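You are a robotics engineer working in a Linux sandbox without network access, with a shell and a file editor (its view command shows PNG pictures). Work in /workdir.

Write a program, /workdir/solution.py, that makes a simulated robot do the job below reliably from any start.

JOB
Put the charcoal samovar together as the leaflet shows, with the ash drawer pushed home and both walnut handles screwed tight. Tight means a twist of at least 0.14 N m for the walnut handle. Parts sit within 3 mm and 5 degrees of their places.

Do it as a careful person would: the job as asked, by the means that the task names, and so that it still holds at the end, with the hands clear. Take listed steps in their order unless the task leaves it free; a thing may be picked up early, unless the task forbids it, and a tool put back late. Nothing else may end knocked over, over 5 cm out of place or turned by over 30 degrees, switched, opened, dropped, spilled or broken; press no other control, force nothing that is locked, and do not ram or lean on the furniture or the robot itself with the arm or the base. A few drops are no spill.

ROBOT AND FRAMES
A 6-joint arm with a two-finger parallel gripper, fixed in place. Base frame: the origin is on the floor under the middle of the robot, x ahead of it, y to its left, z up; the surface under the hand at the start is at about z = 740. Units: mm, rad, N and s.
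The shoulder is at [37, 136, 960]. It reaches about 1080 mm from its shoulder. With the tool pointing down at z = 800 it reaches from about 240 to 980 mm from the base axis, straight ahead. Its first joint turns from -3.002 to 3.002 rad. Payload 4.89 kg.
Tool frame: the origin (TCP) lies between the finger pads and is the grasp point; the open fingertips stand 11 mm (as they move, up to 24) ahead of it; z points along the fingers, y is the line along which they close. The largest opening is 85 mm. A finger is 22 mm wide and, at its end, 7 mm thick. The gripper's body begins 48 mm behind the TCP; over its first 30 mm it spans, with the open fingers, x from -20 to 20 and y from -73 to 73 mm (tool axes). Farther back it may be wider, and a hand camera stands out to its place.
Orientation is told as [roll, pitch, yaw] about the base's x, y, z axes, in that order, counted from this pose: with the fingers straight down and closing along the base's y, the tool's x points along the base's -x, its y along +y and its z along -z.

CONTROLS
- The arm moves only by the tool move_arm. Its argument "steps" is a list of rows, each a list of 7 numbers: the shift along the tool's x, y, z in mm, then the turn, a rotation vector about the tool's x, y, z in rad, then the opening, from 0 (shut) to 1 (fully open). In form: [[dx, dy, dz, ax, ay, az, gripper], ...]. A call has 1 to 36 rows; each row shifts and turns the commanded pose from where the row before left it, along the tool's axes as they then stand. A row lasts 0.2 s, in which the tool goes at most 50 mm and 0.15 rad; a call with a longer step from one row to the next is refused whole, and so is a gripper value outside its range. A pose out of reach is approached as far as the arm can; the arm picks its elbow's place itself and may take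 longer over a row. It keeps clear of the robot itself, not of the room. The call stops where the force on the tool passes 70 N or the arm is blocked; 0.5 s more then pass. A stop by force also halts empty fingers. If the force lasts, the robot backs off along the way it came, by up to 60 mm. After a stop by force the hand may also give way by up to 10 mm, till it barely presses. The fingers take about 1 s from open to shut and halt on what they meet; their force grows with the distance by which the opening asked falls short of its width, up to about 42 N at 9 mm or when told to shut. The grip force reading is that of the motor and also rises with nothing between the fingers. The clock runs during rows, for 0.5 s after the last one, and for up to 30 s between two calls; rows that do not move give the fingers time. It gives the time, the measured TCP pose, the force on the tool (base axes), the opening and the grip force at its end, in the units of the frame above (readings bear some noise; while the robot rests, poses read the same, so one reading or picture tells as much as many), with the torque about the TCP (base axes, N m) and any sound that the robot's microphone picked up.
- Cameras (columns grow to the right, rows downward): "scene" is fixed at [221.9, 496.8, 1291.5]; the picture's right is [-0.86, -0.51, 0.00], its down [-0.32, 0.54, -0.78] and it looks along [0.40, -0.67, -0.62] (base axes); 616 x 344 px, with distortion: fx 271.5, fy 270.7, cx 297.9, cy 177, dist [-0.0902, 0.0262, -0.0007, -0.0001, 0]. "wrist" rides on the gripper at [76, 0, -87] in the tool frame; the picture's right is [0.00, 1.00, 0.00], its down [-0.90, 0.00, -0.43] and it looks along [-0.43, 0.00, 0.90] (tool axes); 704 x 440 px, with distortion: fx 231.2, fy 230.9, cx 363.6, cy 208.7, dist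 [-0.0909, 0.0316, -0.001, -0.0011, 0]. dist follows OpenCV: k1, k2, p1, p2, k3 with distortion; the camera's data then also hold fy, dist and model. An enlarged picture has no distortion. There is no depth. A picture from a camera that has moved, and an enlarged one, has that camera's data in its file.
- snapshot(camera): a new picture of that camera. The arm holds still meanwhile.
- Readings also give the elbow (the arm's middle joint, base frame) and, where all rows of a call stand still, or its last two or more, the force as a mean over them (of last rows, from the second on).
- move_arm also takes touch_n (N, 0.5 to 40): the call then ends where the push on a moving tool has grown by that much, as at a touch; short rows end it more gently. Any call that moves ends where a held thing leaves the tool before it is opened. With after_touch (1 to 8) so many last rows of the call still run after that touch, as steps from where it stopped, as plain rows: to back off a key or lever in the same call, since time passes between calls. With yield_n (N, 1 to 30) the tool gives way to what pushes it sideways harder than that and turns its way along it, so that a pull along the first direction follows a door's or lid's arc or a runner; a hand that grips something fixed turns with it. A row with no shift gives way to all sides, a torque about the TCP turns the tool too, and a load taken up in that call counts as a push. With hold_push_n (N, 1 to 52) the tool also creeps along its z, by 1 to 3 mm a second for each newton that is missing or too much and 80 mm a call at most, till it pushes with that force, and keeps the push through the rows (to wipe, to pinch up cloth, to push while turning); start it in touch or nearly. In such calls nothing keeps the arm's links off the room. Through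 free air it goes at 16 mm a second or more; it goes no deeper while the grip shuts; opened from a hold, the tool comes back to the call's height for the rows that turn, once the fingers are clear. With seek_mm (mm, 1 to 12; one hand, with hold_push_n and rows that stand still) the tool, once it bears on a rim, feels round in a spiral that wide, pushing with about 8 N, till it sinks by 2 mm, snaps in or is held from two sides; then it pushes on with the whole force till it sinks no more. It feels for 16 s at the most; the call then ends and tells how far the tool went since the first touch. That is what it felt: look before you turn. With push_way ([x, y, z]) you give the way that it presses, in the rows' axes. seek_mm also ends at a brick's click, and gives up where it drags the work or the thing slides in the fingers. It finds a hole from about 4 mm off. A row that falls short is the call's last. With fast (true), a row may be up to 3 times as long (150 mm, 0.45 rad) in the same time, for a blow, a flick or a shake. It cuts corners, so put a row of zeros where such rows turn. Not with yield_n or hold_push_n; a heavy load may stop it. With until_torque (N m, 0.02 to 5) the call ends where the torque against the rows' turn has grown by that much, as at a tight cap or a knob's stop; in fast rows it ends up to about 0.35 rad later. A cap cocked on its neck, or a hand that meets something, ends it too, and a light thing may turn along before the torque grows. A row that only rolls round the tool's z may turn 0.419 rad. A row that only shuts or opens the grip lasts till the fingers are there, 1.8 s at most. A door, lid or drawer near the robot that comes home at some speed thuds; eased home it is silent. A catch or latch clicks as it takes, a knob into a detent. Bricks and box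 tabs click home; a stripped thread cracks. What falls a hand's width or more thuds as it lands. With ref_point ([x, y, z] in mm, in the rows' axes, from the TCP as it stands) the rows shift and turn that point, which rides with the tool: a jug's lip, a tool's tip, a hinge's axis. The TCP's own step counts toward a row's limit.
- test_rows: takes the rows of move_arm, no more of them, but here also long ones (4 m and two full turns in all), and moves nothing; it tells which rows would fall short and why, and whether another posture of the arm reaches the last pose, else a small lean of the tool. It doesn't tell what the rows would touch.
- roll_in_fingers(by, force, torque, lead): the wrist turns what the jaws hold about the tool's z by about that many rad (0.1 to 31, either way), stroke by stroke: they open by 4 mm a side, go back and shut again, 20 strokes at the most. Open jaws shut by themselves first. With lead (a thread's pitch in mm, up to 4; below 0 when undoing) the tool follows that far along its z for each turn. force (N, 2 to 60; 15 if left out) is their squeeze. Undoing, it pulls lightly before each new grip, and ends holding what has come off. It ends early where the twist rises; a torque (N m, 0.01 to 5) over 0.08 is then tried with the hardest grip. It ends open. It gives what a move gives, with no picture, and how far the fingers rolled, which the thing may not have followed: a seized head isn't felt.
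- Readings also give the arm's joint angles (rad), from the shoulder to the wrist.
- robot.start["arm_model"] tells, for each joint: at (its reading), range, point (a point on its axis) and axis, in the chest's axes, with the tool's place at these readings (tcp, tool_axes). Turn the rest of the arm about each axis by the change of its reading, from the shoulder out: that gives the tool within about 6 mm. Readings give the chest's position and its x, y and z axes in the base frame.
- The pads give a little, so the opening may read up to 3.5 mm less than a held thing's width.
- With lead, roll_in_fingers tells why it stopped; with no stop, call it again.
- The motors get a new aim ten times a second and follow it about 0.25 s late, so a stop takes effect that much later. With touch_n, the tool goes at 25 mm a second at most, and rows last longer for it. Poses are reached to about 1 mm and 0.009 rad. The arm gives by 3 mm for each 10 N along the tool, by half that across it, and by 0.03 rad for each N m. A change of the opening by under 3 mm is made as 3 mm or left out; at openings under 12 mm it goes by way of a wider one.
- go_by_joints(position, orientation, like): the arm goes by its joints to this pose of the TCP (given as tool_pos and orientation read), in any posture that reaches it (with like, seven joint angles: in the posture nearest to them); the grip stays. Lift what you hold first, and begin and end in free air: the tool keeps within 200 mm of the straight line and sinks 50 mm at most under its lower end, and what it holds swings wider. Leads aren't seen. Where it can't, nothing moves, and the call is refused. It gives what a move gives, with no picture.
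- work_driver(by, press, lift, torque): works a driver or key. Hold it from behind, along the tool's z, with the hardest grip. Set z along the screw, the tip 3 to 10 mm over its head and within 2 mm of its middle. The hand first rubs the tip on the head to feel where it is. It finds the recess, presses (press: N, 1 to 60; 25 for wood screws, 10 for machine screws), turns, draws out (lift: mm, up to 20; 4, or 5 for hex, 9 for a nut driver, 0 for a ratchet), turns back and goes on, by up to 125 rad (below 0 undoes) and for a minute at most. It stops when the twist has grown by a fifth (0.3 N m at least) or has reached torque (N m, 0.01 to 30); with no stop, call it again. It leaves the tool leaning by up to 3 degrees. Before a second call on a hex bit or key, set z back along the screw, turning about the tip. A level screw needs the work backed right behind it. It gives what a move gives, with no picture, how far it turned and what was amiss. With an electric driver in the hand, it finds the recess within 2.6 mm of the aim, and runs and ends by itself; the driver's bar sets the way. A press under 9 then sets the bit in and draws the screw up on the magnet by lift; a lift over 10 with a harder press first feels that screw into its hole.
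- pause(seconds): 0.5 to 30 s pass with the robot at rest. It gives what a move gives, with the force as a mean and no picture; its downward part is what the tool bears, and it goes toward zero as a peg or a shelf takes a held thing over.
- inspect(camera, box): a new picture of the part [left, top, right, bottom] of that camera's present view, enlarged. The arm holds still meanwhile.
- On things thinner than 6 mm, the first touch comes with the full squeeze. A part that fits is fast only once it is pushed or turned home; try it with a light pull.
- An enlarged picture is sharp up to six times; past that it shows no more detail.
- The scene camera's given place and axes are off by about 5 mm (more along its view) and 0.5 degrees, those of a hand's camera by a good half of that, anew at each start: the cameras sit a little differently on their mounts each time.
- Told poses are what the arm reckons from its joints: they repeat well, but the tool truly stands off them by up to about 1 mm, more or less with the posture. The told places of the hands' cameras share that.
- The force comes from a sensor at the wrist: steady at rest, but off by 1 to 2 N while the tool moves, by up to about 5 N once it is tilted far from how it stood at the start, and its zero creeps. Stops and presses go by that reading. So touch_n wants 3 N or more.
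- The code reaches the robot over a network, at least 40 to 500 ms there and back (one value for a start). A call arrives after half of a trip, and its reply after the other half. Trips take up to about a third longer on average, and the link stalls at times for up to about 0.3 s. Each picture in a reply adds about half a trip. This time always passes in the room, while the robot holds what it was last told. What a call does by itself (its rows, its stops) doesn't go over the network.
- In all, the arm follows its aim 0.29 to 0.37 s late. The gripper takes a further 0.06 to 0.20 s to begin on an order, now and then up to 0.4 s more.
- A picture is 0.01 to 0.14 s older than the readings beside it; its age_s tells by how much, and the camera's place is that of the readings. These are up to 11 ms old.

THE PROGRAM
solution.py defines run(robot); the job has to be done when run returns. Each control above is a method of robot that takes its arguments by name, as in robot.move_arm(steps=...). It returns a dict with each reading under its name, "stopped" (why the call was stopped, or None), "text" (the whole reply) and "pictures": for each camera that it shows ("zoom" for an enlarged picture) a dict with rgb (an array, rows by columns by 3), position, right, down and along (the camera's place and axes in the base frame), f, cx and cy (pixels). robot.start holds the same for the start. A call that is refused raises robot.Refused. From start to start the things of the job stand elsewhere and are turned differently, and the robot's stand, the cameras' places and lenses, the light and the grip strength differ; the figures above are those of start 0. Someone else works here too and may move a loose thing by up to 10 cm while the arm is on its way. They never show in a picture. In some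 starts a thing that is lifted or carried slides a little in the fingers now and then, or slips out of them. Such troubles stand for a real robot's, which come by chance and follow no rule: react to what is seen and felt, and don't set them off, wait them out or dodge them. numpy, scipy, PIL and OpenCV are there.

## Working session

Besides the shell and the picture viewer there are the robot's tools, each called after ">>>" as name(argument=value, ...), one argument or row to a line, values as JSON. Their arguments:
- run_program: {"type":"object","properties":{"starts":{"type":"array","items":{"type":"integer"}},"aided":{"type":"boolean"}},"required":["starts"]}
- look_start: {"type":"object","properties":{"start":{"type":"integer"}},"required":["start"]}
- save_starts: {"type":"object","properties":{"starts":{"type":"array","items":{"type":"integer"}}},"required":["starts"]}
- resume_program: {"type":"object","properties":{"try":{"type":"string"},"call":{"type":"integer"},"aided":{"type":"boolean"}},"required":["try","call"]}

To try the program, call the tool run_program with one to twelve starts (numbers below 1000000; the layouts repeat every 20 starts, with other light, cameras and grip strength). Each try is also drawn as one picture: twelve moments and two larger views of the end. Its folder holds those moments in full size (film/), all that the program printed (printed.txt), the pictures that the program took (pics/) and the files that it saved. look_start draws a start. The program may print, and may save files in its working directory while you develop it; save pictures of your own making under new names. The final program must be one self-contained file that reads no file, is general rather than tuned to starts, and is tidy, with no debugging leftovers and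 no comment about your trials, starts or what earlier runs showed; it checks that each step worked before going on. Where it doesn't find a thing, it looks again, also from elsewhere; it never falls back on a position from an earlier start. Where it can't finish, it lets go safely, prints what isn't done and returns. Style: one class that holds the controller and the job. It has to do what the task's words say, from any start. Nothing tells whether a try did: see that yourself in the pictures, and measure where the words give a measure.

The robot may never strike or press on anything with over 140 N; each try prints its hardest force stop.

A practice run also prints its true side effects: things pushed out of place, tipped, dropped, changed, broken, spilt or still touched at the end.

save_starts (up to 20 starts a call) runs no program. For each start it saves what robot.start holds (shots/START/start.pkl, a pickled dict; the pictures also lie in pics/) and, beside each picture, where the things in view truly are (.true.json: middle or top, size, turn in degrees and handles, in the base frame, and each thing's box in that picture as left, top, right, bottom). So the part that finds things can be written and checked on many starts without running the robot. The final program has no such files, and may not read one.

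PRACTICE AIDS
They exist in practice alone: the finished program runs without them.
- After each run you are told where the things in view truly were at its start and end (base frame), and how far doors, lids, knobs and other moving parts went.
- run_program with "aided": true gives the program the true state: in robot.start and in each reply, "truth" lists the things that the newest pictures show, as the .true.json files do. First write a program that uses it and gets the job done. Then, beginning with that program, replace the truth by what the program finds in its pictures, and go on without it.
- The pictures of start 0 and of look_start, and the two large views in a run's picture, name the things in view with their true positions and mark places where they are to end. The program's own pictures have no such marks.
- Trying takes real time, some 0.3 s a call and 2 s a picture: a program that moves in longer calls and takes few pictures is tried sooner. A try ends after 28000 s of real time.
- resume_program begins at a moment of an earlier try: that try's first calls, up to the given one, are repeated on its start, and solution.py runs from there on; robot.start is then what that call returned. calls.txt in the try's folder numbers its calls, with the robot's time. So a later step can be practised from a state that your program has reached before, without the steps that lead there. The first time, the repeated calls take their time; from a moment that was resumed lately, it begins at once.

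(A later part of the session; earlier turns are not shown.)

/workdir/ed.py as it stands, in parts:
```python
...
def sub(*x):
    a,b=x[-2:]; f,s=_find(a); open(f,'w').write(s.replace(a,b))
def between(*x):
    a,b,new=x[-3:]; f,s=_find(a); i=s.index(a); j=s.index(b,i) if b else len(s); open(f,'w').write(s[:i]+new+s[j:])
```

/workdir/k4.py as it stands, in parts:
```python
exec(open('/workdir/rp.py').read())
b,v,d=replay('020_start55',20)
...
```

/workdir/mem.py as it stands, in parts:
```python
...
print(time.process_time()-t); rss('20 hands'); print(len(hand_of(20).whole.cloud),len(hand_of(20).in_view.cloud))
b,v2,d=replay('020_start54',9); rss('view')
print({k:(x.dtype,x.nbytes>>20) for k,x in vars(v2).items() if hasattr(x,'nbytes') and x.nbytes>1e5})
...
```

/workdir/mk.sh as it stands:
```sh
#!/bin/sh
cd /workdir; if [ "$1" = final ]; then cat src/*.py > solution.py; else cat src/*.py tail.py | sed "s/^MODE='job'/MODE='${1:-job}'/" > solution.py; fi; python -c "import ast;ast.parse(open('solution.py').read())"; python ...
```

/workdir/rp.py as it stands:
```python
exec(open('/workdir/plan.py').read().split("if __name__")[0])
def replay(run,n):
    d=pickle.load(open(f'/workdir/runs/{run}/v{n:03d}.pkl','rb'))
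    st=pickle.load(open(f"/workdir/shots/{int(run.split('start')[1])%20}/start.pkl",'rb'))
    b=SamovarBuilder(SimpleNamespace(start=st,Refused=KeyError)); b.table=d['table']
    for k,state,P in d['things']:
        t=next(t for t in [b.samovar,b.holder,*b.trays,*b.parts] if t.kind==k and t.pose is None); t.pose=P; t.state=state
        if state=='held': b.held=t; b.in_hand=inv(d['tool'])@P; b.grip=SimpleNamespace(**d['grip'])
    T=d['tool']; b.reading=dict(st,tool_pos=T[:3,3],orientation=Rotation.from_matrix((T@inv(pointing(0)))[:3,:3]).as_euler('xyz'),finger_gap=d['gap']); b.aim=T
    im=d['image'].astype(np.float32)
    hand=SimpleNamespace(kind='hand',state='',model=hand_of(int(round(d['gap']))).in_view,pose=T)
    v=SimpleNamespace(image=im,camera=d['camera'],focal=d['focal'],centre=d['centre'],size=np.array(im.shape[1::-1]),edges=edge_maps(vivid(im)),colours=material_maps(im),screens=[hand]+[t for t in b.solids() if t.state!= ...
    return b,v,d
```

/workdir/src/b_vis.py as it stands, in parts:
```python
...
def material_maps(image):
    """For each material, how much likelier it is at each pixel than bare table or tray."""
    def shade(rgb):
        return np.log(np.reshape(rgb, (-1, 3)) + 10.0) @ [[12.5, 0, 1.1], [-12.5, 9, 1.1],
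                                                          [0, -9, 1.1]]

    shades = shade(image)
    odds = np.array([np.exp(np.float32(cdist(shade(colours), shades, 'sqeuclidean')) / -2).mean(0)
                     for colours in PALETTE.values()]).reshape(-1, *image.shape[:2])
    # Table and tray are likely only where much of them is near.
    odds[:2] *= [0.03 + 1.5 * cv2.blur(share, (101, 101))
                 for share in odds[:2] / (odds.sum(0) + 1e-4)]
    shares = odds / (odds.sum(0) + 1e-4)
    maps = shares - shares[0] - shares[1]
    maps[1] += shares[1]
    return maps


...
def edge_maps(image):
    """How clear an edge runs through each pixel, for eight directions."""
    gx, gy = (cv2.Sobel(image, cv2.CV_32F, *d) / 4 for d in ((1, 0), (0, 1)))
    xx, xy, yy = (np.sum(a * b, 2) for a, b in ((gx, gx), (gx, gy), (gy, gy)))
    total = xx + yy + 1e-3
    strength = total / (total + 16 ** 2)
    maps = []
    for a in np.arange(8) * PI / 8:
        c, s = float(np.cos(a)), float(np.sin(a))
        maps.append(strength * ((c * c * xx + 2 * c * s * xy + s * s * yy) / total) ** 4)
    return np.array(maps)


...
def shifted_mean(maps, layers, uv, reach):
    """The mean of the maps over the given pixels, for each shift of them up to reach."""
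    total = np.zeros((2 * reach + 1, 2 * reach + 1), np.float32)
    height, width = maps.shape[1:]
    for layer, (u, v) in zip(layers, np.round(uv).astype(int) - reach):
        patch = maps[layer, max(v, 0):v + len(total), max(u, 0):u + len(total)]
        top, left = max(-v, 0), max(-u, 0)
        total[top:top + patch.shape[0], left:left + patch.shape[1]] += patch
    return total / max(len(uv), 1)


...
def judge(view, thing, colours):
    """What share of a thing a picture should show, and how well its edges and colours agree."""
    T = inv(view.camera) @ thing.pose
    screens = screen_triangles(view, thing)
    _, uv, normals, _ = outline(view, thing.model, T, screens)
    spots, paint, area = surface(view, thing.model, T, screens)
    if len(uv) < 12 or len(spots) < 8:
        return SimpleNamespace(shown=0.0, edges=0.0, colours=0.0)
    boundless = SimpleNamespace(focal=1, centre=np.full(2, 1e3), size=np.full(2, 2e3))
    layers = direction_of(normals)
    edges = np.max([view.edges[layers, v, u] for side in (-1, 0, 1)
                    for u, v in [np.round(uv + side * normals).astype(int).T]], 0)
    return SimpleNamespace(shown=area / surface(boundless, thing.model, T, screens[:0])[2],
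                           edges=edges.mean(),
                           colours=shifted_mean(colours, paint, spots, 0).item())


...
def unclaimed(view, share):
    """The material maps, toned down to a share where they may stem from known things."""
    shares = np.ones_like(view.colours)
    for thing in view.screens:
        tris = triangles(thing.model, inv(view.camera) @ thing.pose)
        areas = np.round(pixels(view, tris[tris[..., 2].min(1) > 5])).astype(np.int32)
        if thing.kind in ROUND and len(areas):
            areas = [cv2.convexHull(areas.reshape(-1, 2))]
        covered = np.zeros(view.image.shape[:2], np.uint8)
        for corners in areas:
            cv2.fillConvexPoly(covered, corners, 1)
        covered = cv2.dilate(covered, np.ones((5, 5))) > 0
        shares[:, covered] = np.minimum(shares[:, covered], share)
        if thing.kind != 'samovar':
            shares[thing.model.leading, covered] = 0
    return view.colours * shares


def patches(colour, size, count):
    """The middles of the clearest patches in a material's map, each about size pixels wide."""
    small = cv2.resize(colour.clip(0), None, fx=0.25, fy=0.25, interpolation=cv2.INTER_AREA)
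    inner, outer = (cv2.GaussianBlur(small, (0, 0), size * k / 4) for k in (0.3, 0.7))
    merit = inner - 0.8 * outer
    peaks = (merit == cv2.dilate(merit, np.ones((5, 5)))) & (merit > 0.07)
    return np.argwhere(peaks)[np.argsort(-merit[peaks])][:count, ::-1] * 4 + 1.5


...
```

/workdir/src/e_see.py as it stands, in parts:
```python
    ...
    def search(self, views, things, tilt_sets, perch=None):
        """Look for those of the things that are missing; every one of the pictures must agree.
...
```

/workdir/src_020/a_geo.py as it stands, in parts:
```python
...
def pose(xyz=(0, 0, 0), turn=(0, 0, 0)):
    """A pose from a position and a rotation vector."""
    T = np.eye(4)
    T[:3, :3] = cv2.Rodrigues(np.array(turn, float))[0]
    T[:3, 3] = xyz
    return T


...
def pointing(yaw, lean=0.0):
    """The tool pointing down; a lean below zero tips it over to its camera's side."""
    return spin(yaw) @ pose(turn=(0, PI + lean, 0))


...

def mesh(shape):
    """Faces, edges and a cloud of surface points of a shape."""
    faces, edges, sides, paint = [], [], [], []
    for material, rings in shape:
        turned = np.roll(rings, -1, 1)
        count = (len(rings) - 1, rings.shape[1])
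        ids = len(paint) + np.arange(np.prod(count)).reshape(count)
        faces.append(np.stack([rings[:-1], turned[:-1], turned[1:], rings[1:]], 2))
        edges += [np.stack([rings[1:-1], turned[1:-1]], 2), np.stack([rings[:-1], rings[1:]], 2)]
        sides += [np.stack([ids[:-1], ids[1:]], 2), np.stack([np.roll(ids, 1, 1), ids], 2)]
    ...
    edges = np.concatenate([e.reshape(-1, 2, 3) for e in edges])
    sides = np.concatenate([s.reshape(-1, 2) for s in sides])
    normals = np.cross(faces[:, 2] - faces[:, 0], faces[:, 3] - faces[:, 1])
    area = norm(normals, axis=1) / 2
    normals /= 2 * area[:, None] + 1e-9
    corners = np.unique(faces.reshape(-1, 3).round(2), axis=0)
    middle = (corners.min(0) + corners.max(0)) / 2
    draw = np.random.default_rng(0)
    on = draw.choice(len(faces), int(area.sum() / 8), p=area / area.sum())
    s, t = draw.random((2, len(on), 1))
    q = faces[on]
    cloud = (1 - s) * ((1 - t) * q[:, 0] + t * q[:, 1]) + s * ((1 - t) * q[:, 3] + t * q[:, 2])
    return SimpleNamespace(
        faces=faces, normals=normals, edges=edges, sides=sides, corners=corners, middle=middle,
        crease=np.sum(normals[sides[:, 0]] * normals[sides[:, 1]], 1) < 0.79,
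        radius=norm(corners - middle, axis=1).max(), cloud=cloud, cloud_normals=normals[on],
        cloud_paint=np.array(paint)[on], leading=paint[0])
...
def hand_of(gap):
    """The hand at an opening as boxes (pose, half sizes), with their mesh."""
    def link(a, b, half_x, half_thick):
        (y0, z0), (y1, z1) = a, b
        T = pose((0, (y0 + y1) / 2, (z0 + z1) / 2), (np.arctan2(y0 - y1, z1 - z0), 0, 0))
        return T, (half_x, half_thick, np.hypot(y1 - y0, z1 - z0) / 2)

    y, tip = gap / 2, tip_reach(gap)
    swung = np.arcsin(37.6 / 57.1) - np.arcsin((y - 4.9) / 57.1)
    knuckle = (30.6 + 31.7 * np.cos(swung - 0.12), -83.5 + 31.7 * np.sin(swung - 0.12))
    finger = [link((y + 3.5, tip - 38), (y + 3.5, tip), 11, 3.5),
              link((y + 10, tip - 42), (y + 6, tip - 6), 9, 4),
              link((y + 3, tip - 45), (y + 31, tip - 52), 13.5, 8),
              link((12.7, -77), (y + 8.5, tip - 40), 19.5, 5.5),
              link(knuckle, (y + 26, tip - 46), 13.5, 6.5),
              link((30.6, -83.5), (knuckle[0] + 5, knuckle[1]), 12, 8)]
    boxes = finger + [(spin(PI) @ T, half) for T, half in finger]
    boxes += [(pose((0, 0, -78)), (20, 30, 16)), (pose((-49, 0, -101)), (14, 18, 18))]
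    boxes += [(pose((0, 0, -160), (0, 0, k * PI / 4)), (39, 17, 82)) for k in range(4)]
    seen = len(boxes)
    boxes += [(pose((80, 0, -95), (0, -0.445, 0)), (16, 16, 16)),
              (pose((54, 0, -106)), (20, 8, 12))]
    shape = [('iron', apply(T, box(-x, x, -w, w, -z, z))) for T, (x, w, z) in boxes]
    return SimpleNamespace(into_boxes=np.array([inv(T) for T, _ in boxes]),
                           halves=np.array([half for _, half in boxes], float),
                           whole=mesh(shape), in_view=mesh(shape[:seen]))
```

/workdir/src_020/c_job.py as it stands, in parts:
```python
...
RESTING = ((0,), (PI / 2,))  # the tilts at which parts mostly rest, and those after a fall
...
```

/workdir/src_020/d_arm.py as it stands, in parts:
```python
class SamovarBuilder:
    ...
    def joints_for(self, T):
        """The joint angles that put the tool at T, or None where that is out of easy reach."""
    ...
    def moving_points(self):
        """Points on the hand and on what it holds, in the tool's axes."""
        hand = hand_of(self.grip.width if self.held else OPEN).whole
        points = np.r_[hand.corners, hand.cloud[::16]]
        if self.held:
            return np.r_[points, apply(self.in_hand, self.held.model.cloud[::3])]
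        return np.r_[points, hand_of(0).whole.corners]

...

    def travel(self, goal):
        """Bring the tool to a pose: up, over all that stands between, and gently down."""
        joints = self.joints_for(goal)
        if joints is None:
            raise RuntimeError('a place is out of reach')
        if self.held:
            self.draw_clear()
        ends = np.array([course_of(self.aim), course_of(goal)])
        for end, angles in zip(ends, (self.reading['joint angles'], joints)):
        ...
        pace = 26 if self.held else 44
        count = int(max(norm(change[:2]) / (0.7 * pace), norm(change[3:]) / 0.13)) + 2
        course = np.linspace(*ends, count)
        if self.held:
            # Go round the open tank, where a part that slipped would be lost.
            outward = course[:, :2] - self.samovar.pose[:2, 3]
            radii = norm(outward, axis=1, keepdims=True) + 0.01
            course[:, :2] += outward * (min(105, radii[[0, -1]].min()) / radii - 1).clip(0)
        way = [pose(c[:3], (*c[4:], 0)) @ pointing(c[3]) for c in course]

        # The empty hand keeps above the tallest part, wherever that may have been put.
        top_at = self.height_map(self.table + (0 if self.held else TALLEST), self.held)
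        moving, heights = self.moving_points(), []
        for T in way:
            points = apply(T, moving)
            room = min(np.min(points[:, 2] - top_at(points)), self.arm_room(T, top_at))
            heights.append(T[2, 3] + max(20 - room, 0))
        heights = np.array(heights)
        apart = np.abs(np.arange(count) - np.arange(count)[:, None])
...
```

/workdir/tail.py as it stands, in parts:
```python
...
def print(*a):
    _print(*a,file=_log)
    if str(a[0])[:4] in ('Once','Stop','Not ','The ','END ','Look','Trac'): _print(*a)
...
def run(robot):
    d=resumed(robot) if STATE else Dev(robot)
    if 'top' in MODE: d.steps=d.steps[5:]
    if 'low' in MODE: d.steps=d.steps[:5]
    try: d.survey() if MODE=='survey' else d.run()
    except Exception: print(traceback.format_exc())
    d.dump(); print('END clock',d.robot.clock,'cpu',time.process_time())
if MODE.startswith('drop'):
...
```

```bash
cd /workdir && cat > tm.py <<'EOF'
import resource,time
exec(open('/workdir/rp.py').read())
b,v2,d=replay('020_start54',11); _,v1,_=replay('020_start54',10); v1.screens=v1.screens[:1]+v2.screens[1:]
t=time.process_time(); b.search([v1,v2],b.parts,RESTING); print(time.process_time()-t)
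print([(p.kind,p.pose[:3,3].round(1).tolist(),round(judge(v2,p,v2.colours).edges,3),round(judge(v2,p,v2.colours).colours,3)) for p in b.parts if p.state=='loose'])
print(resource.getrusage(0).ru_maxrss//1024)
EOF
./mk.sh; python tm.py
cat > e_.py <<'EOF'
from ed import *
sub('''def mesh(shape):
    """Faces, edges and a cloud of surface points of a shape."""''','''def mesh(shape, patch=8):
    """Faces and edges of a shape, and a cloud with a point for each patch (mm2) of it."""''')
sub("int(area.sum() / 8), p=","int(area.sum() / patch), p=")
sub("whole=mesh(shape), in_view=mesh(shape[:seen]))","whole=mesh(shape, 128), in_view=mesh(shape[:seen], 128))")
sub("hand.cloud[::16]]","hand.cloud]")
sub('''    """For each material, how much likelier it is at each pixel than bare table or tray."""''',
    '''    """For each material, by how many percent it is likelier at each pixel than table or tray."""''')
sub('''    maps[1] += shares[1]
    return maps
''','''    maps[1] += shares[1]
    return np.int8(np.round(100 * maps))
''')
sub('''    """How clear an edge runs through each pixel, for eight directions."""''','''    """How clear an edge runs through each pixel, in percent, for eight directions."""''')
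sub('''    strength = total / (total + 16 ** 2)
''','''    strength = 100 * total / (total + 16 ** 2)
''')
sub('''        maps.append(strength * ((c * c * xx + 2 * c * s * xy + s * s * yy) / total) ** 4)
''','''        across = (c * c * xx + 2 * c * s * xy + s * s * yy) / total
        maps.append(np.int8(np.round(strength * across ** 4)))
''')
sub('''    """The mean of the maps over the given pixels, for each shift of them up to reach."""''',
    '''    """The maps' mean over the given pixels, as a share, for each shift of them up to reach."""''')
sub("    return total / max(len(uv), 1)\n","    return total / max(100 * len(uv), 1)\n")
sub("edges=edges.mean(),","edges=edges.mean() / 100,")
sub("    shares = np.ones_like(view.colours)\n    for thing in view.screens:","    maps = view.colours.copy()\n    for thing in view.screens:")
between("        shares[:, covered] = np.minimum(shares[:, covered], share)","def patches(","""        toned = maps[:, covered]
        maps[:, covered] = np.where(toned == view.colours[:, covered], toned * share, toned)
        if thing.kind != 'samovar':
            maps[thing.model.leading, covered] = 0
    return maps


""")
sub("cv2.resize(colour.clip(0), None, fx=0.25, fy=0.25, interpolation=cv2.INTER_AREA)","cv2.resize(colour.clip(0) / 100, None, fx=0.25, fy=0.25, interpolation=cv2.INTER_AREA)")
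sub('''    def travel(self, goal):''','''    def off_body(self, T):
        """A tool pose, shifted outward where the arm would have to fold up too far for it."""
        outward = T[:3, 3] * (1, 1, 0) / norm(T[:2, 3])
        shifted = (pose(outward * distance) @ T for distance in range(0, 140, 10))
        return next((S for S in shifted if self.joints_for(S) is not None), T)

    def travel(self, goal):''')
sub('''        way = [pose(c[:3], (*c[4:], 0)) @ pointing(c[3]) for c in course]
''','''        way = [pose(c[:3], (*c[4:], 0)) @ pointing(c[3]) for c in course]
        way[1:-1] = map(self.off_body, way[1:-1])
''')
EOF
python e_.py; cat ed.py; sed -n '/^def unclaimed/,/^def attitudes/p' src/b_vis.py
```

```text
0.026527039999999946
[('ash drawer', [398.1, -256.3, 744.1], np.float32(0.836), 0.653), ('drip bowl', [407.3, 405.4, 744.1], 0.0, 0.0), ('tap key', [479.3, -341.2, 744.1], np.float32(0.649), 0.722), ('walnut handle', [501.8, -274.6, 757.6], np.float32(0.701), 0.765), ('walnut handle', [476.7, -176.6, 744.1], np.float32(0.789), 0.721), ('fire pipe', [560.3, -331.4, 744.1], 0.0, 0.0), ('tank lid', [538.9, 378.9, 744.1], 0.0, 0.0), ('pierced crown', [554.5, -180.2, 744.1], np.float32(0.52), 0.636), ('teapot', [431.1, 269.6, 744.1], 0.0, 0.0), ('teapot lid', [565.6, 246.9, 744.1], 0.0, 0.0)]
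189
import glob
def _find(a):
    fs=[f for f in glob.glob('/workdir/src/*.py') if a in open(f).read()]
    assert len(fs)==1 and open(fs[0]).read().count(a)==1,(a,fs)
    return fs[0],open(fs[0]).read()
def sub(*x):
    a,b=x[-2:]; f,s=_find(a); open(f,'w').write(s.replace(a,b))
def between(*x):
    a,b,new=x[-3:]; f,s=_find(a); i=s.index(a); j=s.index(b,i) if b else len(s); open(f,'w').write(s[:i]+new+s[j:])
def unclaimed(view, share):
    """The material maps, toned down to a share where they may stem from known things."""
    maps = view.colours.copy()
    for thing in view.screens:
        tris = triangles(thing.model, inv(view.camera) @ thing.pose)
        areas = np.round(pixels(view, tris[tris[..., 2].min(1) > 5])).astype(np.int32)
        if thing.kind in ROUND and len(areas):
            areas = [cv2.convexHull(areas.reshape(-1, 2))]
        covered = np.zeros(view.image.shape[:2], np.uint8)
        for corners in areas:
            cv2.fillConvexPoly(covered, corners, 1)
        covered = cv2.dilate(covered, np.ones((5, 5))) > 0
        toned = maps[:, covered]
        maps[:, covered] = np.where(toned == view.colours[:, covered], toned * share, toned)
        if thing.kind != 'samovar':
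            maps[thing.model.leading, covered] = 0
    return maps


def patches(colour, size, count):
    """The middles of the clearest patches in a material's map, each about size pixels wide."""
    small = cv2.resize(colour.clip(0) / 100, None, fx=0.25, fy=0.25, interpolation=cv2.INTER_AREA)
    inner, outer = (cv2.GaussianBlur(small, (0, 0), size * k / 4) for k in (0.3, 0.7))
    merit = inner - 0.8 * outer
    peaks = (merit == cv2.dilate(merit, np.ones((5, 5)))) & (merit > 0.07)
    return np.argwhere(peaks)[np.argsort(-merit[peaks])][:count, ::-1] * 4 + 1.5


def attitudes(kind, tilts):
```

```bash
cd /workdir && python - <<'EOF'
from ed import *
between("        toned = maps[:, covered]","        if thing.kind != 'samovar':\n            maps","        maps[:, covered] = (maps[:, covered] != 0) * share * view.colours[:, covered]\n")
EOF
sed -i "s/'020_start54',11/'020_start54',9/; s/'020_start54',10/'020_start54',8/" tm.py; head -5 plan.py; head -5 dev.py
./mk.sh; python tm.py; mv src src_new; cp -r src_020 src; ./mk.sh; python tm.py; rm -r src; mv src_new src; ./mk.sh; awk 'length>100' src/*.py
```

```text
exec(open('/workdir/dev.py').read())
import time
def layout(s):
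    T={}
    for c in ['scene','wrist']:
import os
os.environ['OMP_NUM_THREADS']=os.environ['OPENBLAS_NUM_THREADS']='1'
import pickle,json,glob,sys,os
sys.path.insert(0,'/workdir')
from PIL import Image
12.127741167
[('drip bowl', [407.3, 405.4, 744.1], 0.0, 0.0), ('tank lid', [538.9, 378.9, 744.1], 0.0, 0.0), ('teapot', [431.1, 269.6, 744.1], np.float64(0.605), 0.978), ('teapot lid', [565.6, 246.9, 744.1], 0.0, 0.0)]
177
11.851457717
[('drip bowl', [407.3, 405.4, 744.1], 0.0, 0.0), ('tank lid', [538.9, 378.9, 744.1], 0.0, 0.0), ('teapot', [431.1, 269.6, 744.1], np.float32(0.605), 0.977), ('teapot lid', [565.6, 246.9, 744.1], 0.0, 0.0)]
190
```

```bash
cd /workdir && grep -n "picture" runs/020_start54/log.txt | head -14 | cut -c1-100; cat > tm.py <<'EOF'
import resource,time
exec(open('/workdir/rp.py').read())
b,v2,d=replay('020_start54',10); _,v1,_=replay('020_start54',9); v1.screens=v1.screens[:1]+v2.screens[1:]
t=time.process_time(); b.search([v1,v2],b.parts,RESTING); print(time.process_time()-t)
print([(p.kind,p.pose[:3,3].round(1).tolist(),round(float(judge(v2,p,v2.colours).edges),3),round(judge(v2,p,v2.colours).colours,3)) for p in b.parts if p.state=='loose'])
print(resource.getrusage(0).ru_maxrss//1024)
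EOF
python tm.py; mv src src_new; cp -r src_020 src; ./mk.sh; python tm.py; rm -r src; mv src_new src; sed -i "s/time.process_time())\$/time.process_time(),'MB',__import__('resource').getrusage(0).ru_maxrss>>10)/" tail.py; ./mk.sh; grep -n "END clock" tail.py; rm -f runs/00*/v*.pkl runs/01[0-3]*/v*.pkl
```

```text
2:   #2 picture 1 f=365
6:   #5 picture 2 f=377
9:   #7 picture 3 f=370
13:   #10 picture 4 f=360
16:   #12 picture 5 f=370
19:   #14 picture 6 f=380
23:   #16 picture 7 f=387
26:   #18 picture 8 f=387
30:   #21 picture 9 f=385
33:   #23 picture 10 f=385
37:   #26 picture 11 f=482
42:   #29 picture 12 f=510
50:   #36 picture 13 f=1036
60:   #42 picture 14 f=397
19.694535424
[('ash drawer', [398.1, -256.3, 744.1], 0.77, 0.373), ('drip bowl', [407.3, 405.4, 744.1], 0.0, 0.0), ('tap key', [479.3, -341.2, 744.1], 0.649, 0.643), ('walnut handle', [501.8, -274.6, 757.6], 0.773, 0.702), ('walnut handle', [476.7, -176.6, 744.1], 0.766, 0.579), ('fire pipe', [560.3, -331.4, 744.1], 0.884, 0.367), ('tank lid', [538.9, 378.9, 744.1], 0.0, 0.0), ('pierced crown', [554.5, -180.2, 744.1], 0.855, 0.722), ('teapot', [431.1, 269.6, 744.1], 0.0, 0.0), ('teapot lid', [565.6, 246.9, 744.1], 0.0, 0.0)]
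177
19.573638434000003
[('ash drawer', [398.1, -256.3, 744.1], 0.77, 0.372), ('drip bowl', [407.3, 405.4, 744.1], 0.0, 0.0), ('tap key', [479.3, -341.2, 744.1], 0.649, 0.642), ('walnut handle', [501.8, -274.6, 757.6], 0.773, 0.702), ('walnut handle', [476.7, -176.6, 744.1], 0.766, 0.579), ('fire pipe', [560.3, -331.4, 744.1], 0.884, 0.367), ('tank lid', [538.9, 378.9, 744.1], 0.0, 0.0), ('pierced crown', [554.5, -180.2, 744.1], 0.855, 0.722), ('teapot', [431.1, 269.6, 744.1], 0.0, 0.0), ('teapot lid', [565.6, 246.9, 744.1], 0.0, 0.0)]
198
87:    d.dump(); print('END clock',d.robot.clock,'cpu',time.process_time(),'MB',__import__('resource').getrusage(0).ru_maxrss>>10)
```

```bash
cd /workdir && ./mk.sh drop_late_low
```

```text
(no output)
```

>>> run_program(
  starts=[1,3,6,9,12,15,17,18],
  aided=true,
)

```text
start 1: the program ran to its end; ended at 950 s after 262 calls; force stops 0; side effects: none; picture: runs/022_start1/film.png
truly, at the start (base frame, mm): ash drawer middle [370.0, -259.0, 756.0], turned -90.0 degrees; drip bowl middle [360.0, 399.0, 758.0], turned -90.0 degrees; fire pipe middle [530.0, -335.0, 811.0], turned -90.0 degrees; tank lid middle [489.0, 362.0, 765.0], turned -90.0 degrees; pierced crown middle [528.0, -185.0, 761.0], turned -90.0 degrees; enamel teapot middle [372.0, 262.0, 778.0], turned -90.0 degrees; enamel teapot lid middle [504.0, 229.0, 759.0], turned -90.0 degrees; tap key middle [450.0, -345.0, 772.0], turned -90.0 degrees; walnut handle middle [450.0, -180.0, 766.0], turned 90.0 degrees; walnut handle middle [419.0, -250.0, 757.0], turned -168.0 degrees; slate samovar tray middle [444.0, 314.0, 747.0], turned -90.0 degrees; charcoal samovar middle [601.0, 30.0, 815.0], turned -90.0 degrees
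truly, at the end (base frame, mm): ash drawer middle [613.0, 0.0, 764.0], turned -135.0 degrees; drip bowl middle [517.0, 30.0, 766.0], turned -34.0 degrees; fire pipe middle [530.0, -335.0, 811.0], turned -90.0 degrees; tank lid middle [489.0, 362.0, 765.0], turned -90.0 degrees; pierced crown middle [528.0, -185.0, 761.0], turned -90.0 degrees; enamel teapot middle [372.0, 262.0, 778.0], turned -90.0 degrees; enamel teapot lid middle [504.0, 229.0, 759.0], turned -90.0 degrees; tap key middle [547.0, 30.0, 843.0], turned -90.0 degrees; walnut handle middle [643.0, 138.0, 885.0], turned -128.0 degrees; walnut handle middle [643.0, -78.0, 885.0], turned -104.0 degrees; charcoal samovar middle [601.0, 30.0, 815.0], turned -90.0 degrees; slate samovar tray middle [444.0, 314.0, 747.0], turned -90.0 degrees; yellow t-shirt middle [735.0, 534.0, 775.0], its own corners (two of the hem, then the upper outer ends) [[756.0, 444.0, 754.0], [769.0, 529.0, 742.0], [807.0, 604.0, 741.0], [645.0, 495.0, 744.0]], the middle of its top edge [694.0, 620.0, 744.0], 22% lying open
Once DROP at row 17 of 22
Once more: the ash drawer slipped.
Once more: the ash drawer slipped.
Once more: the fingers missed the ash drawer.
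Once DROP at row 18 of 31
Once more: the drip bowl slipped.
Once DROP at row 22 of 30
Once more: the tap key slipped.
Once DROP at row 16 of 21
Once more: the walnut handle slipped.
Once DROP at row 17 of 23
Once more: the walnut handle slipped.
The samovar is put together.
END clock 949.5 cpu 477.376882021 MB 328

start 3: the program ran to its end; ended at 809 s after 218 calls; force stops 0; side effects: none; picture: runs/022_start3/film.png
truly, at the start (base frame, mm): ash drawer middle [520.0, -409.0, 756.0], turned -90.0 degrees; drip bowl middle [521.0, 270.0, 758.0], turned -93.0 degrees; fire pipe middle [680.0, -485.0, 811.0], turned -90.0 degrees; tank lid middle [648.0, 226.0, 765.0], turned -93.0 degrees; pierced crown middle [684.0, -397.0, 761.0], turned -178.0 degrees; enamel teapot middle [526.0, 132.0, 778.0], turned -93.0 degrees; enamel teapot lid middle [656.0, 92.0, 759.0], turned -93.0 degrees; tap key middle [600.0, -495.0, 772.0], turned -90.0 degrees; walnut handle middle [600.0, -330.0, 766.0], turned 90.0 degrees; walnut handle middle [568.0, -385.0, 757.0], turned -77.0 degrees; charcoal samovar middle [751.0, -120.0, 815.0], turned -90.0 degrees; slate samovar tray middle [601.0, 181.0, 747.0], turned -93.0 degrees
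truly, at the end (base frame, mm): ash drawer middle [763.0, -149.0, 764.0], turned -135.0 degrees; drip bowl middle [667.0, -120.0, 766.0], turned -150.0 degrees; fire pipe middle [680.0, -485.0, 811.0], turned -90.0 degrees; tank lid middle [648.0, 226.0, 765.0], turned -93.0 degrees; pierced crown middle [684.0, -397.0, 761.0], turned -178.0 degrees; enamel teapot middle [526.0, 132.0, 778.0], turned -93.0 degrees; enamel teapot lid middle [656.0, 92.0, 759.0], turned -93.0 degrees; tap key middle [697.0, -120.0, 843.0], turned -89.0 degrees; walnut handle middle [793.0, -12.0, 885.0], turned -83.0 degrees; walnut handle middle [793.0, -228.0, 885.0], turned 92.0 degrees; charcoal samovar middle [751.0, -120.0, 815.0], turned -90.0 degrees; slate samovar tray middle [601.0, 181.0, 747.0], turned -93.0 degrees; samovar leaflet middle [1097.0, -316.0, 873.0], turned -94.0 degrees; yellow t-shirt middle [885.0, 384.0, 775.0], its own corners (two of the hem, then the upper outer ends) [[905.0, 295.0, 754.0], [919.0, 379.0, 742.0], [956.0, 455.0, 741.0], [795.0, 345.0, 744.0]], the middle of its top edge [843.0, 470.0, 744.0], 22% lying open
Once DROP at row 12 of 22
Once more: the ash drawer slipped.
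Once DROP at row 19 of 31
Once more: the drip bowl slipped.
Once DROP at row 22 of 30
Once more: the tap key slipped.
Once DROP at row 14 of 19
Once more: the walnut handle slipped.
Once DROP at row 17 of 22
Once more: the walnut handle slipped.
The samovar is put together.
END clock 808.3 cpu 414.335273472 MB 306

start 6: the program ran to its end; ended at 1701 s after 441 calls; force stops 0; side effects: none; picture: runs/022_start6/film.png
truly, at the start (base frame, mm): ash drawer middle [407.0, -353.0, 756.0], turned -92.0 degrees; drip bowl middle [411.0, 299.0, 758.0], turned -89.0 degrees; fire pipe middle [565.0, -433.0, 811.0], turned -92.0 degrees; tank lid middle [541.0, 265.0, 765.0], turned -89.0 degrees; pierced crown middle [567.0, -283.0, 761.0], turned -92.0 degrees; enamel teapot middle [427.0, 162.0, 778.0], turned -89.0 degrees; enamel teapot lid middle [560.0, 132.0, 759.0], turned -89.0 degrees; tap key middle [484.0, -441.0, 772.0], turned -92.0 degrees; walnut handle middle [489.0, -276.0, 766.0], turned 88.0 degrees; walnut handle middle [490.0, -380.0, 757.0], turned 98.0 degrees; charcoal samovar middle [651.0, -70.0, 815.0], turned -90.0 degrees
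truly, at the end (base frame, mm): ash drawer middle [425.0, -416.0, 756.0], turned -45.0 degrees; drip bowl middle [567.0, -70.0, 766.0], turned -74.0 degrees; fire pipe middle [565.0, -433.0, 811.0], turned -92.0 degrees; tank lid middle [541.0, 265.0, 765.0], turned -89.0 degrees; pierced crown middle [567.0, -283.0, 761.0], turned -92.0 degrees; enamel teapot middle [427.0, 162.0, 778.0], turned -89.0 degrees; enamel teapot lid middle [560.0, 132.0, 759.0], turned -89.0 degrees; tap key middle [427.0, -339.0, 752.0], turned -90.0 degrees; walnut handle middle [693.0, -178.0, 885.0], turned 162.0 degrees; walnut handle middle [693.0, 38.0, 885.0], turned 29.0 degrees; charcoal samovar middle [651.0, -70.0, 815.0], turned -90.0 degrees; slate samovar tray middle [498.0, 216.0, 747.0], turned -89.0 degrees; yellow t-shirt middle [785.0, 434.0, 775.0], its own corners (two of the hem, then the upper outer ends) [[805.0, 345.0, 754.0], [819.0, 429.0, 742.0], [856.0, 505.0, 741.0], [695.0, 395.0, 744.0]], the middle of its top edge [743.0, 520.0, 744.0], 22% lying open
Once DROP at row 13 of 22
Once more: the ash drawer slipped.
Once more: the ash drawer is no longer there.
Once more: the ash drawer lies otherwise than it seemed.
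Once more: the ash drawer slipped.
Stopped step: the ash drawer could not be fitted
Once DROP at row 17 of 30
Once more: the drip bowl slipped.
Once DROP at row 21 of 30
Once more: the tap key slipped.
Stopped step: the tap key could not be fitted
Once DROP at row 12 of 21
Once more: the walnut handle slipped.
Once DROP at row 13 of 20
Once more: the walnut handle slipped.
The samovar is put together.
END clock 1701.0 cpu 972.968654293 MB 305

start 9: the program ran to its end; ended at 1974 s after 447 calls; force stops 0; side effects: none; picture: runs/022_start9/film.png
truly, at the start (base frame, mm): ash drawer middle [428.0, -301.0, 756.0], turned -91.0 degrees; drip bowl middle [393.0, 338.0, 758.0], turned -82.0 degrees; fire pipe middle [587.0, -380.0, 811.0], turned -91.0 degrees; tank lid middle [526.0, 319.0, 765.0], turned -82.0 degrees; pierced crown middle [590.0, -265.0, 761.0], turned 85.0 degrees; enamel teapot middle [425.0, 204.0, 778.0], turned -82.0 degrees; enamel teapot lid middle [560.0, 189.0, 759.0], turned -82.0 degrees; tap key middle [507.0, -389.0, 772.0], turned -91.0 degrees; walnut handle middle [510.0, -224.0, 766.0], turned 89.0 degrees; walnut handle middle [470.0, -318.0, 757.0], turned -1.0 degrees; slate fittings tray middle [508.0, -304.0, 752.0], turned -91.0 degrees; charcoal samovar middle [651.0, -20.0, 815.0], turned -90.0 degrees
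truly, at the end (base frame, mm): ash drawer middle [550.0, -305.0, 756.0], turned -75.0 degrees; drip bowl middle [567.0, -21.0, 766.0], turned -102.0 degrees; fire pipe middle [587.0, -380.0, 811.0], turned -91.0 degrees; tank lid middle [526.0, 319.0, 765.0], turned -82.0 degrees; pierced crown middle [590.0, -265.0, 761.0], turned 85.0 degrees; enamel teapot middle [425.0, 204.0, 778.0], turned -82.0 degrees; enamel teapot lid middle [560.0, 189.0, 759.0], turned -82.0 degrees; tap key middle [436.0, -292.0, 752.0], turned 95.0 degrees; walnut handle middle [693.0, 88.0, 885.0], turned -61.0 degrees; walnut handle middle [693.0, -128.0, 885.0], turned 118.0 degrees; charcoal samovar middle [651.0, -20.0, 815.0], turned -90.0 degrees; slate samovar tray middle [489.0, 265.0, 747.0], turned -82.0 degrees; yellow t-shirt middle [784.0, 484.0, 775.0], its own corners (two of the hem, then the upper outer ends) [[805.0, 395.0, 754.0], [819.0, 479.0, 742.0], [856.0, 555.0, 741.0], [695.0, 445.0, 744.0]], the middle of its top edge [743.0, 570.0, 744.0], 22% lying open
Once DROP at row 14 of 21
Once more: the ash drawer slipped.
Once more: the ash drawer slipped.
Stopped step: the ash drawer could not be fitted
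Once DROP at row 22 of 30
Once more: the drip bowl slipped.
Once DROP at row 16 of 29
Once more: the tap key slipped.
Once more: the arm stopped: stopped in row 1: the held thing left the tool; the commanded pose is now the measured one.
Once more: the tap key slipped.
Stopped step: the tap key could not be fitted
Once DROP at row 12 of 21
Once more: the walnut handle slipped.
Once DROP at row 17 of 21
Once more: the walnut handle slipped.
The samovar is put together.
END clock 1972.8 cpu 1280.25397228 MB 325

start 12: the program ran to its end; ended at 1611 s after 442 calls; force stops 0; side effects: none; picture: runs/022_start12/film.png
truly, at the start (base frame, mm): ash drawer middle [410.0, -401.0, 756.0], turned -91.0 degrees; drip bowl middle [393.0, 250.0, 758.0], turned -85.0 degrees; fire pipe middle [568.0, -481.0, 811.0], turned -91.0 degrees; tank lid middle [525.0, 224.0, 765.0], turned -85.0 degrees; pierced crown middle [570.0, -331.0, 761.0], turned -91.0 degrees; enamel teapot middle [417.0, 114.0, 778.0], turned -85.0 degrees; enamel teapot lid middle [551.0, 92.0, 759.0], turned -85.0 degrees; tap key middle [488.0, -489.0, 772.0], turned -91.0 degrees; walnut handle middle [492.0, -324.0, 766.0], turned 89.0 degrees; walnut handle middle [490.0, -399.0, 766.0], turned 89.0 degrees; slate fittings tray middle [490.0, -404.0, 752.0], turned -91.0 degrees
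truly, at the end (base frame, mm): ash drawer middle [674.0, -160.0, 764.0], turned -125.0 degrees; drip bowl middle [574.0, -145.0, 766.0], turned -160.0 degrees; fire pipe middle [568.0, -481.0, 811.0], turned -91.0 degrees; tank lid middle [525.0, 224.0, 765.0], turned -85.0 degrees; pierced crown middle [570.0, -331.0, 761.0], turned -91.0 degrees; enamel teapot middle [417.0, 114.0, 778.0], turned -85.0 degrees; enamel teapot lid middle [551.0, 92.0, 759.0], turned -85.0 degrees; tap key middle [428.0, -374.0, 752.0], turned -91.0 degrees; walnut handle middle [716.0, -233.0, 886.0], turned -43.0 degrees; walnut handle middle [682.0, -19.0, 885.0], turned 73.0 degrees; charcoal samovar middle [657.0, -133.0, 815.0], turned -81.0 degrees; slate samovar tray middle [485.0, 172.0, 747.0], turned -85.0 degrees
Once DROP at row 17 of 22
Once more: the ash drawer slipped.
Once DROP at row 22 of 31
Once more: the drip bowl slipped.
Once DROP at row 20 of 30
Once more: the tap key slipped.
Stopped step: the tap key could not be fitted
Once DROP at row 20 of 24
Once more: the walnut handle slipped.
Once DROP at row 14 of 22
Once more: the walnut handle slipped.
Once more: something is in the way.
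Once more: something is in the way.
Once more: something is in the way.
Once more: something is in the way.
Once more: something is in the way.
Once more: the fingers missed the walnut handle.
Once more: something is in the way.
Once more: something is in the way.
Stopped step: the walnut handle could not be fitted
The samovar is put together.
END clock 1610.2 cpu 536.052924166 MB 320

start 15: the program ran to its end; ended at 886 s after 234 calls; force stops 0; side effects: none; picture: runs/022_start15/film.png
truly, at the start (base frame, mm): ash drawer middle [370.0, -459.0, 756.0], turned -90.0 degrees; drip bowl middle [369.0, 185.0, 758.0], turned -80.0 degrees; fire pipe middle [530.0, -535.0, 811.0], turned -90.0 degrees; tank lid middle [503.0, 172.0, 765.0], turned -80.0 degrees; pierced crown middle [529.0, -403.0, 761.0], turned 165.0 degrees; enamel teapot middle [407.0, 53.0, 778.0], turned -80.0 degrees; enamel teapot lid middle [542.0, 44.0, 759.0], turned -80.0 degrees; tap key middle [450.0, -545.0, 772.0], turned -90.0 degrees; walnut handle middle [450.0, -380.0, 766.0], turned 90.0 degrees; walnut handle middle [430.0, -429.0, 757.0], turned -142.0 degrees; charcoal samovar middle [601.0, -170.0, 815.0], turned -90.0 degrees; slate samovar tray middle [468.0, 117.0, 747.0], turned -80.0 degrees; slate fittings tray middle [450.0, -460.0, 752.0], turned -90.0 degrees
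truly, at the end (base frame, mm): ash drawer middle [613.0, -199.0, 764.0], turned -135.0 degrees; drip bowl middle [516.0, -170.0, 766.0], turned 136.0 degrees; fire pipe middle [530.0, -535.0, 811.0], turned -90.0 degrees; tank lid middle [503.0, 172.0, 765.0], turned -80.0 degrees; pierced crown middle [529.0, -403.0, 761.0], turned 165.0 degrees; enamel teapot middle [407.0, 53.0, 778.0], turned -80.0 degrees; enamel teapot lid middle [542.0, 44.0, 759.0], turned -80.0 degrees; tap key middle [547.0, -170.0, 843.0], turned -89.0 degrees; walnut handle middle [643.0, -62.0, 885.0], turned -38.0 degrees; walnut handle middle [643.0, -278.0, 885.0], turned -80.0 degrees; charcoal samovar middle [601.0, -170.0, 815.0], turned -90.0 degrees; slate samovar tray middle [468.0, 117.0, 747.0], turned -80.0 degrees; samovar leaflet middle [929.0, -382.0, 873.0], turned -95.0 degrees; yellow t-shirt middle [735.0, 334.0, 775.0], its own corners (two of the hem, then the upper outer ends) [[755.0, 245.0, 754.0], [769.0, 329.0, 742.0], [806.0, 404.0, 741.0], [645.0, 295.0, 744.0]], the middle of its top edge [693.0, 420.0, 744.0], 22% lying open
Once DROP at row 17 of 22
Once more: the ash drawer slipped.
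Once DROP at row 22 of 31
Once more: the drip bowl slipped.
Once DROP at row 26 of 30
Once more: the tap key slipped.
Once DROP at row 11 of 21
Once more: the walnut handle slipped.
Once DROP at row 16 of 20
Once more: the walnut handle slipped.
The samovar is put together.
END clock 885.1 cpu 319.179897395 MB 309

start 17: the program ran to its end; ended at 1653 s after 449 calls; force stops 0; side effects: none; picture: runs/022_start17/film.png
truly, at the start (base frame, mm): ash drawer middle [570.0, -409.0, 756.0], turned -90.0 degrees; drip bowl middle [554.0, 257.0, 758.0], turned -92.0 degrees; fire pipe middle [730.0, -485.0, 811.0], turned -90.0 degrees; tank lid middle [682.0, 215.0, 765.0], turned -92.0 degrees; pierced crown middle [732.0, -406.0, 761.0], turned 73.0 degrees; enamel teapot middle [562.0, 119.0, 778.0], turned -92.0 degrees; enamel teapot lid middle [692.0, 81.0, 759.0], turned -92.0 degrees; tap key middle [650.0, -495.0, 772.0], turned -90.0 degrees; walnut handle middle [650.0, -330.0, 766.0], turned 90.0 degrees; walnut handle middle [650.0, -405.0, 766.0], turned 90.0 degrees; slate samovar tray middle [636.0, 168.0, 747.0], turned -92.0 degrees
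truly, at the end (base frame, mm): ash drawer middle [814.0, -150.0, 764.0], turned -135.0 degrees; drip bowl middle [717.0, -120.0, 766.0], turned -129.0 degrees; fire pipe middle [730.0, -485.0, 811.0], turned -90.0 degrees; tank lid middle [682.0, 215.0, 765.0], turned -92.0 degrees; pierced crown middle [732.0, -407.0, 761.0], turned 72.0 degrees; enamel teapot middle [562.0, 119.0, 778.0], turned -92.0 degrees; enamel teapot lid middle [692.0, 81.0, 759.0], turned -92.0 degrees; tap key middle [704.0, -334.0, 752.0], turned 89.0 degrees; walnut handle middle [843.0, -228.0, 885.0], turned -53.0 degrees; walnut handle middle [843.0, -12.0, 885.0], turned -137.0 degrees; charcoal samovar middle [801.0, -120.0, 815.0], turned -90.0 degrees; slate samovar tray middle [636.0, 168.0, 747.0], turned -92.0 degrees; samovar leaflet middle [1117.0, -322.0, 873.0], turned -84.0 degrees; yellow t-shirt middle [935.0, 384.0, 775.0], its own corners (two of the hem, then the upper outer ends) [[956.0, 294.0, 754.0], [969.0, 379.0, 742.0], [1007.0, 454.0, 741.0], [845.0, 345.0, 744.0]], the middle of its top edge [894.0, 470.0, 744.0], 22% lying open
Once DROP at row 18 of 22
Once more: the ash drawer slipped.
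Once DROP at row 19 of 31
Once more: the drip bowl slipped.
Once DROP at row 24 of 30
Once more: the tap key slipped.
Stopped step: the tap key could not be fitted
Once DROP at row 17 of 23
Once more: the walnut handle slipped.
Once DROP at row 11 of 21
Once more: the walnut handle slipped.
The samovar is put together.
END clock 1652.5 cpu 548.256780835 MB 306

start 18: the program ran to its end; ended at 1161 s after 332 calls; force stops 0; side effects: none; picture: runs/022_start18/film.png
truly, at the start (base frame, mm): ash drawer middle [470.0, -359.0, 756.0], turned -90.0 degrees; drip bowl middle [446.0, 301.0, 758.0], turned -90.0 degrees; fire pipe middle [630.0, -435.0, 811.0], turned -90.0 degrees; tank lid middle [575.0, 265.0, 765.0], turned -90.0 degrees; pierced crown middle [628.0, -285.0, 761.0], turned -90.0 degrees; enamel teapot middle [460.0, 164.0, 778.0], turned -90.0 degrees; enamel teapot lid middle [592.0, 132.0, 759.0], turned -90.0 degrees; tap key middle [550.0, -445.0, 772.0], turned -90.0 degrees; walnut handle middle [550.0, -280.0, 766.0], turned 90.0 degrees; walnut handle middle [575.0, -365.0, 757.0], turned 126.0 degrees; slate fittings tray middle [550.0, -360.0, 752.0], turned -90.0 degrees
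truly, at the end (base frame, mm): drip bowl middle [616.0, -71.0, 766.0], turned -97.0 degrees; fire pipe middle [630.0, -435.0, 811.0], turned -90.0 degrees; tank lid middle [575.0, 265.0, 765.0], turned -90.0 degrees; pierced crown middle [628.0, -285.0, 761.0], turned -90.0 degrees; enamel teapot middle [460.0, 164.0, 778.0], turned -90.0 degrees; enamel teapot lid middle [592.0, 132.0, 759.0], turned -90.0 degrees; tap key middle [473.0, -433.0, 752.0], turned 90.0 degrees; walnut handle middle [743.0, -178.0, 885.0], turned -106.0 degrees; walnut handle middle [743.0, 38.0, 885.0], turned 77.0 degrees; charcoal samovar middle [701.0, -70.0, 815.0], turned -90.0 degrees; slate samovar tray middle [531.0, 217.0, 747.0], turned -90.0 degrees; yellow t-shirt middle [835.0, 434.0, 775.0], its own corners (two of the hem, then the upper outer ends) [[856.0, 344.0, 754.0], [869.0, 429.0, 742.0], [907.0, 504.0, 741.0], [745.0, 395.0, 744.0]], the middle of its top edge [794.0, 520.0, 744.0], 22% lying open
Once DROP at row 14 of 22
Once more: the ash drawer slipped.
Once DROP at row 21 of 31
Once more: the drip bowl slipped.
Once DROP at row 16 of 30
Once more: the tap key slipped.
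Once more: the tap key slipped.
Stopped step: the tap key could not be fitted
Once DROP at row 18 of 26
Once more: the walnut handle slipped.
Once DROP at row 15 of 26
Once more: the walnut handle slipped.
Once more: the walnut handle is no longer there.
The samovar is put together.
END clock 1160.2 cpu 312.216556055 MB 307
```

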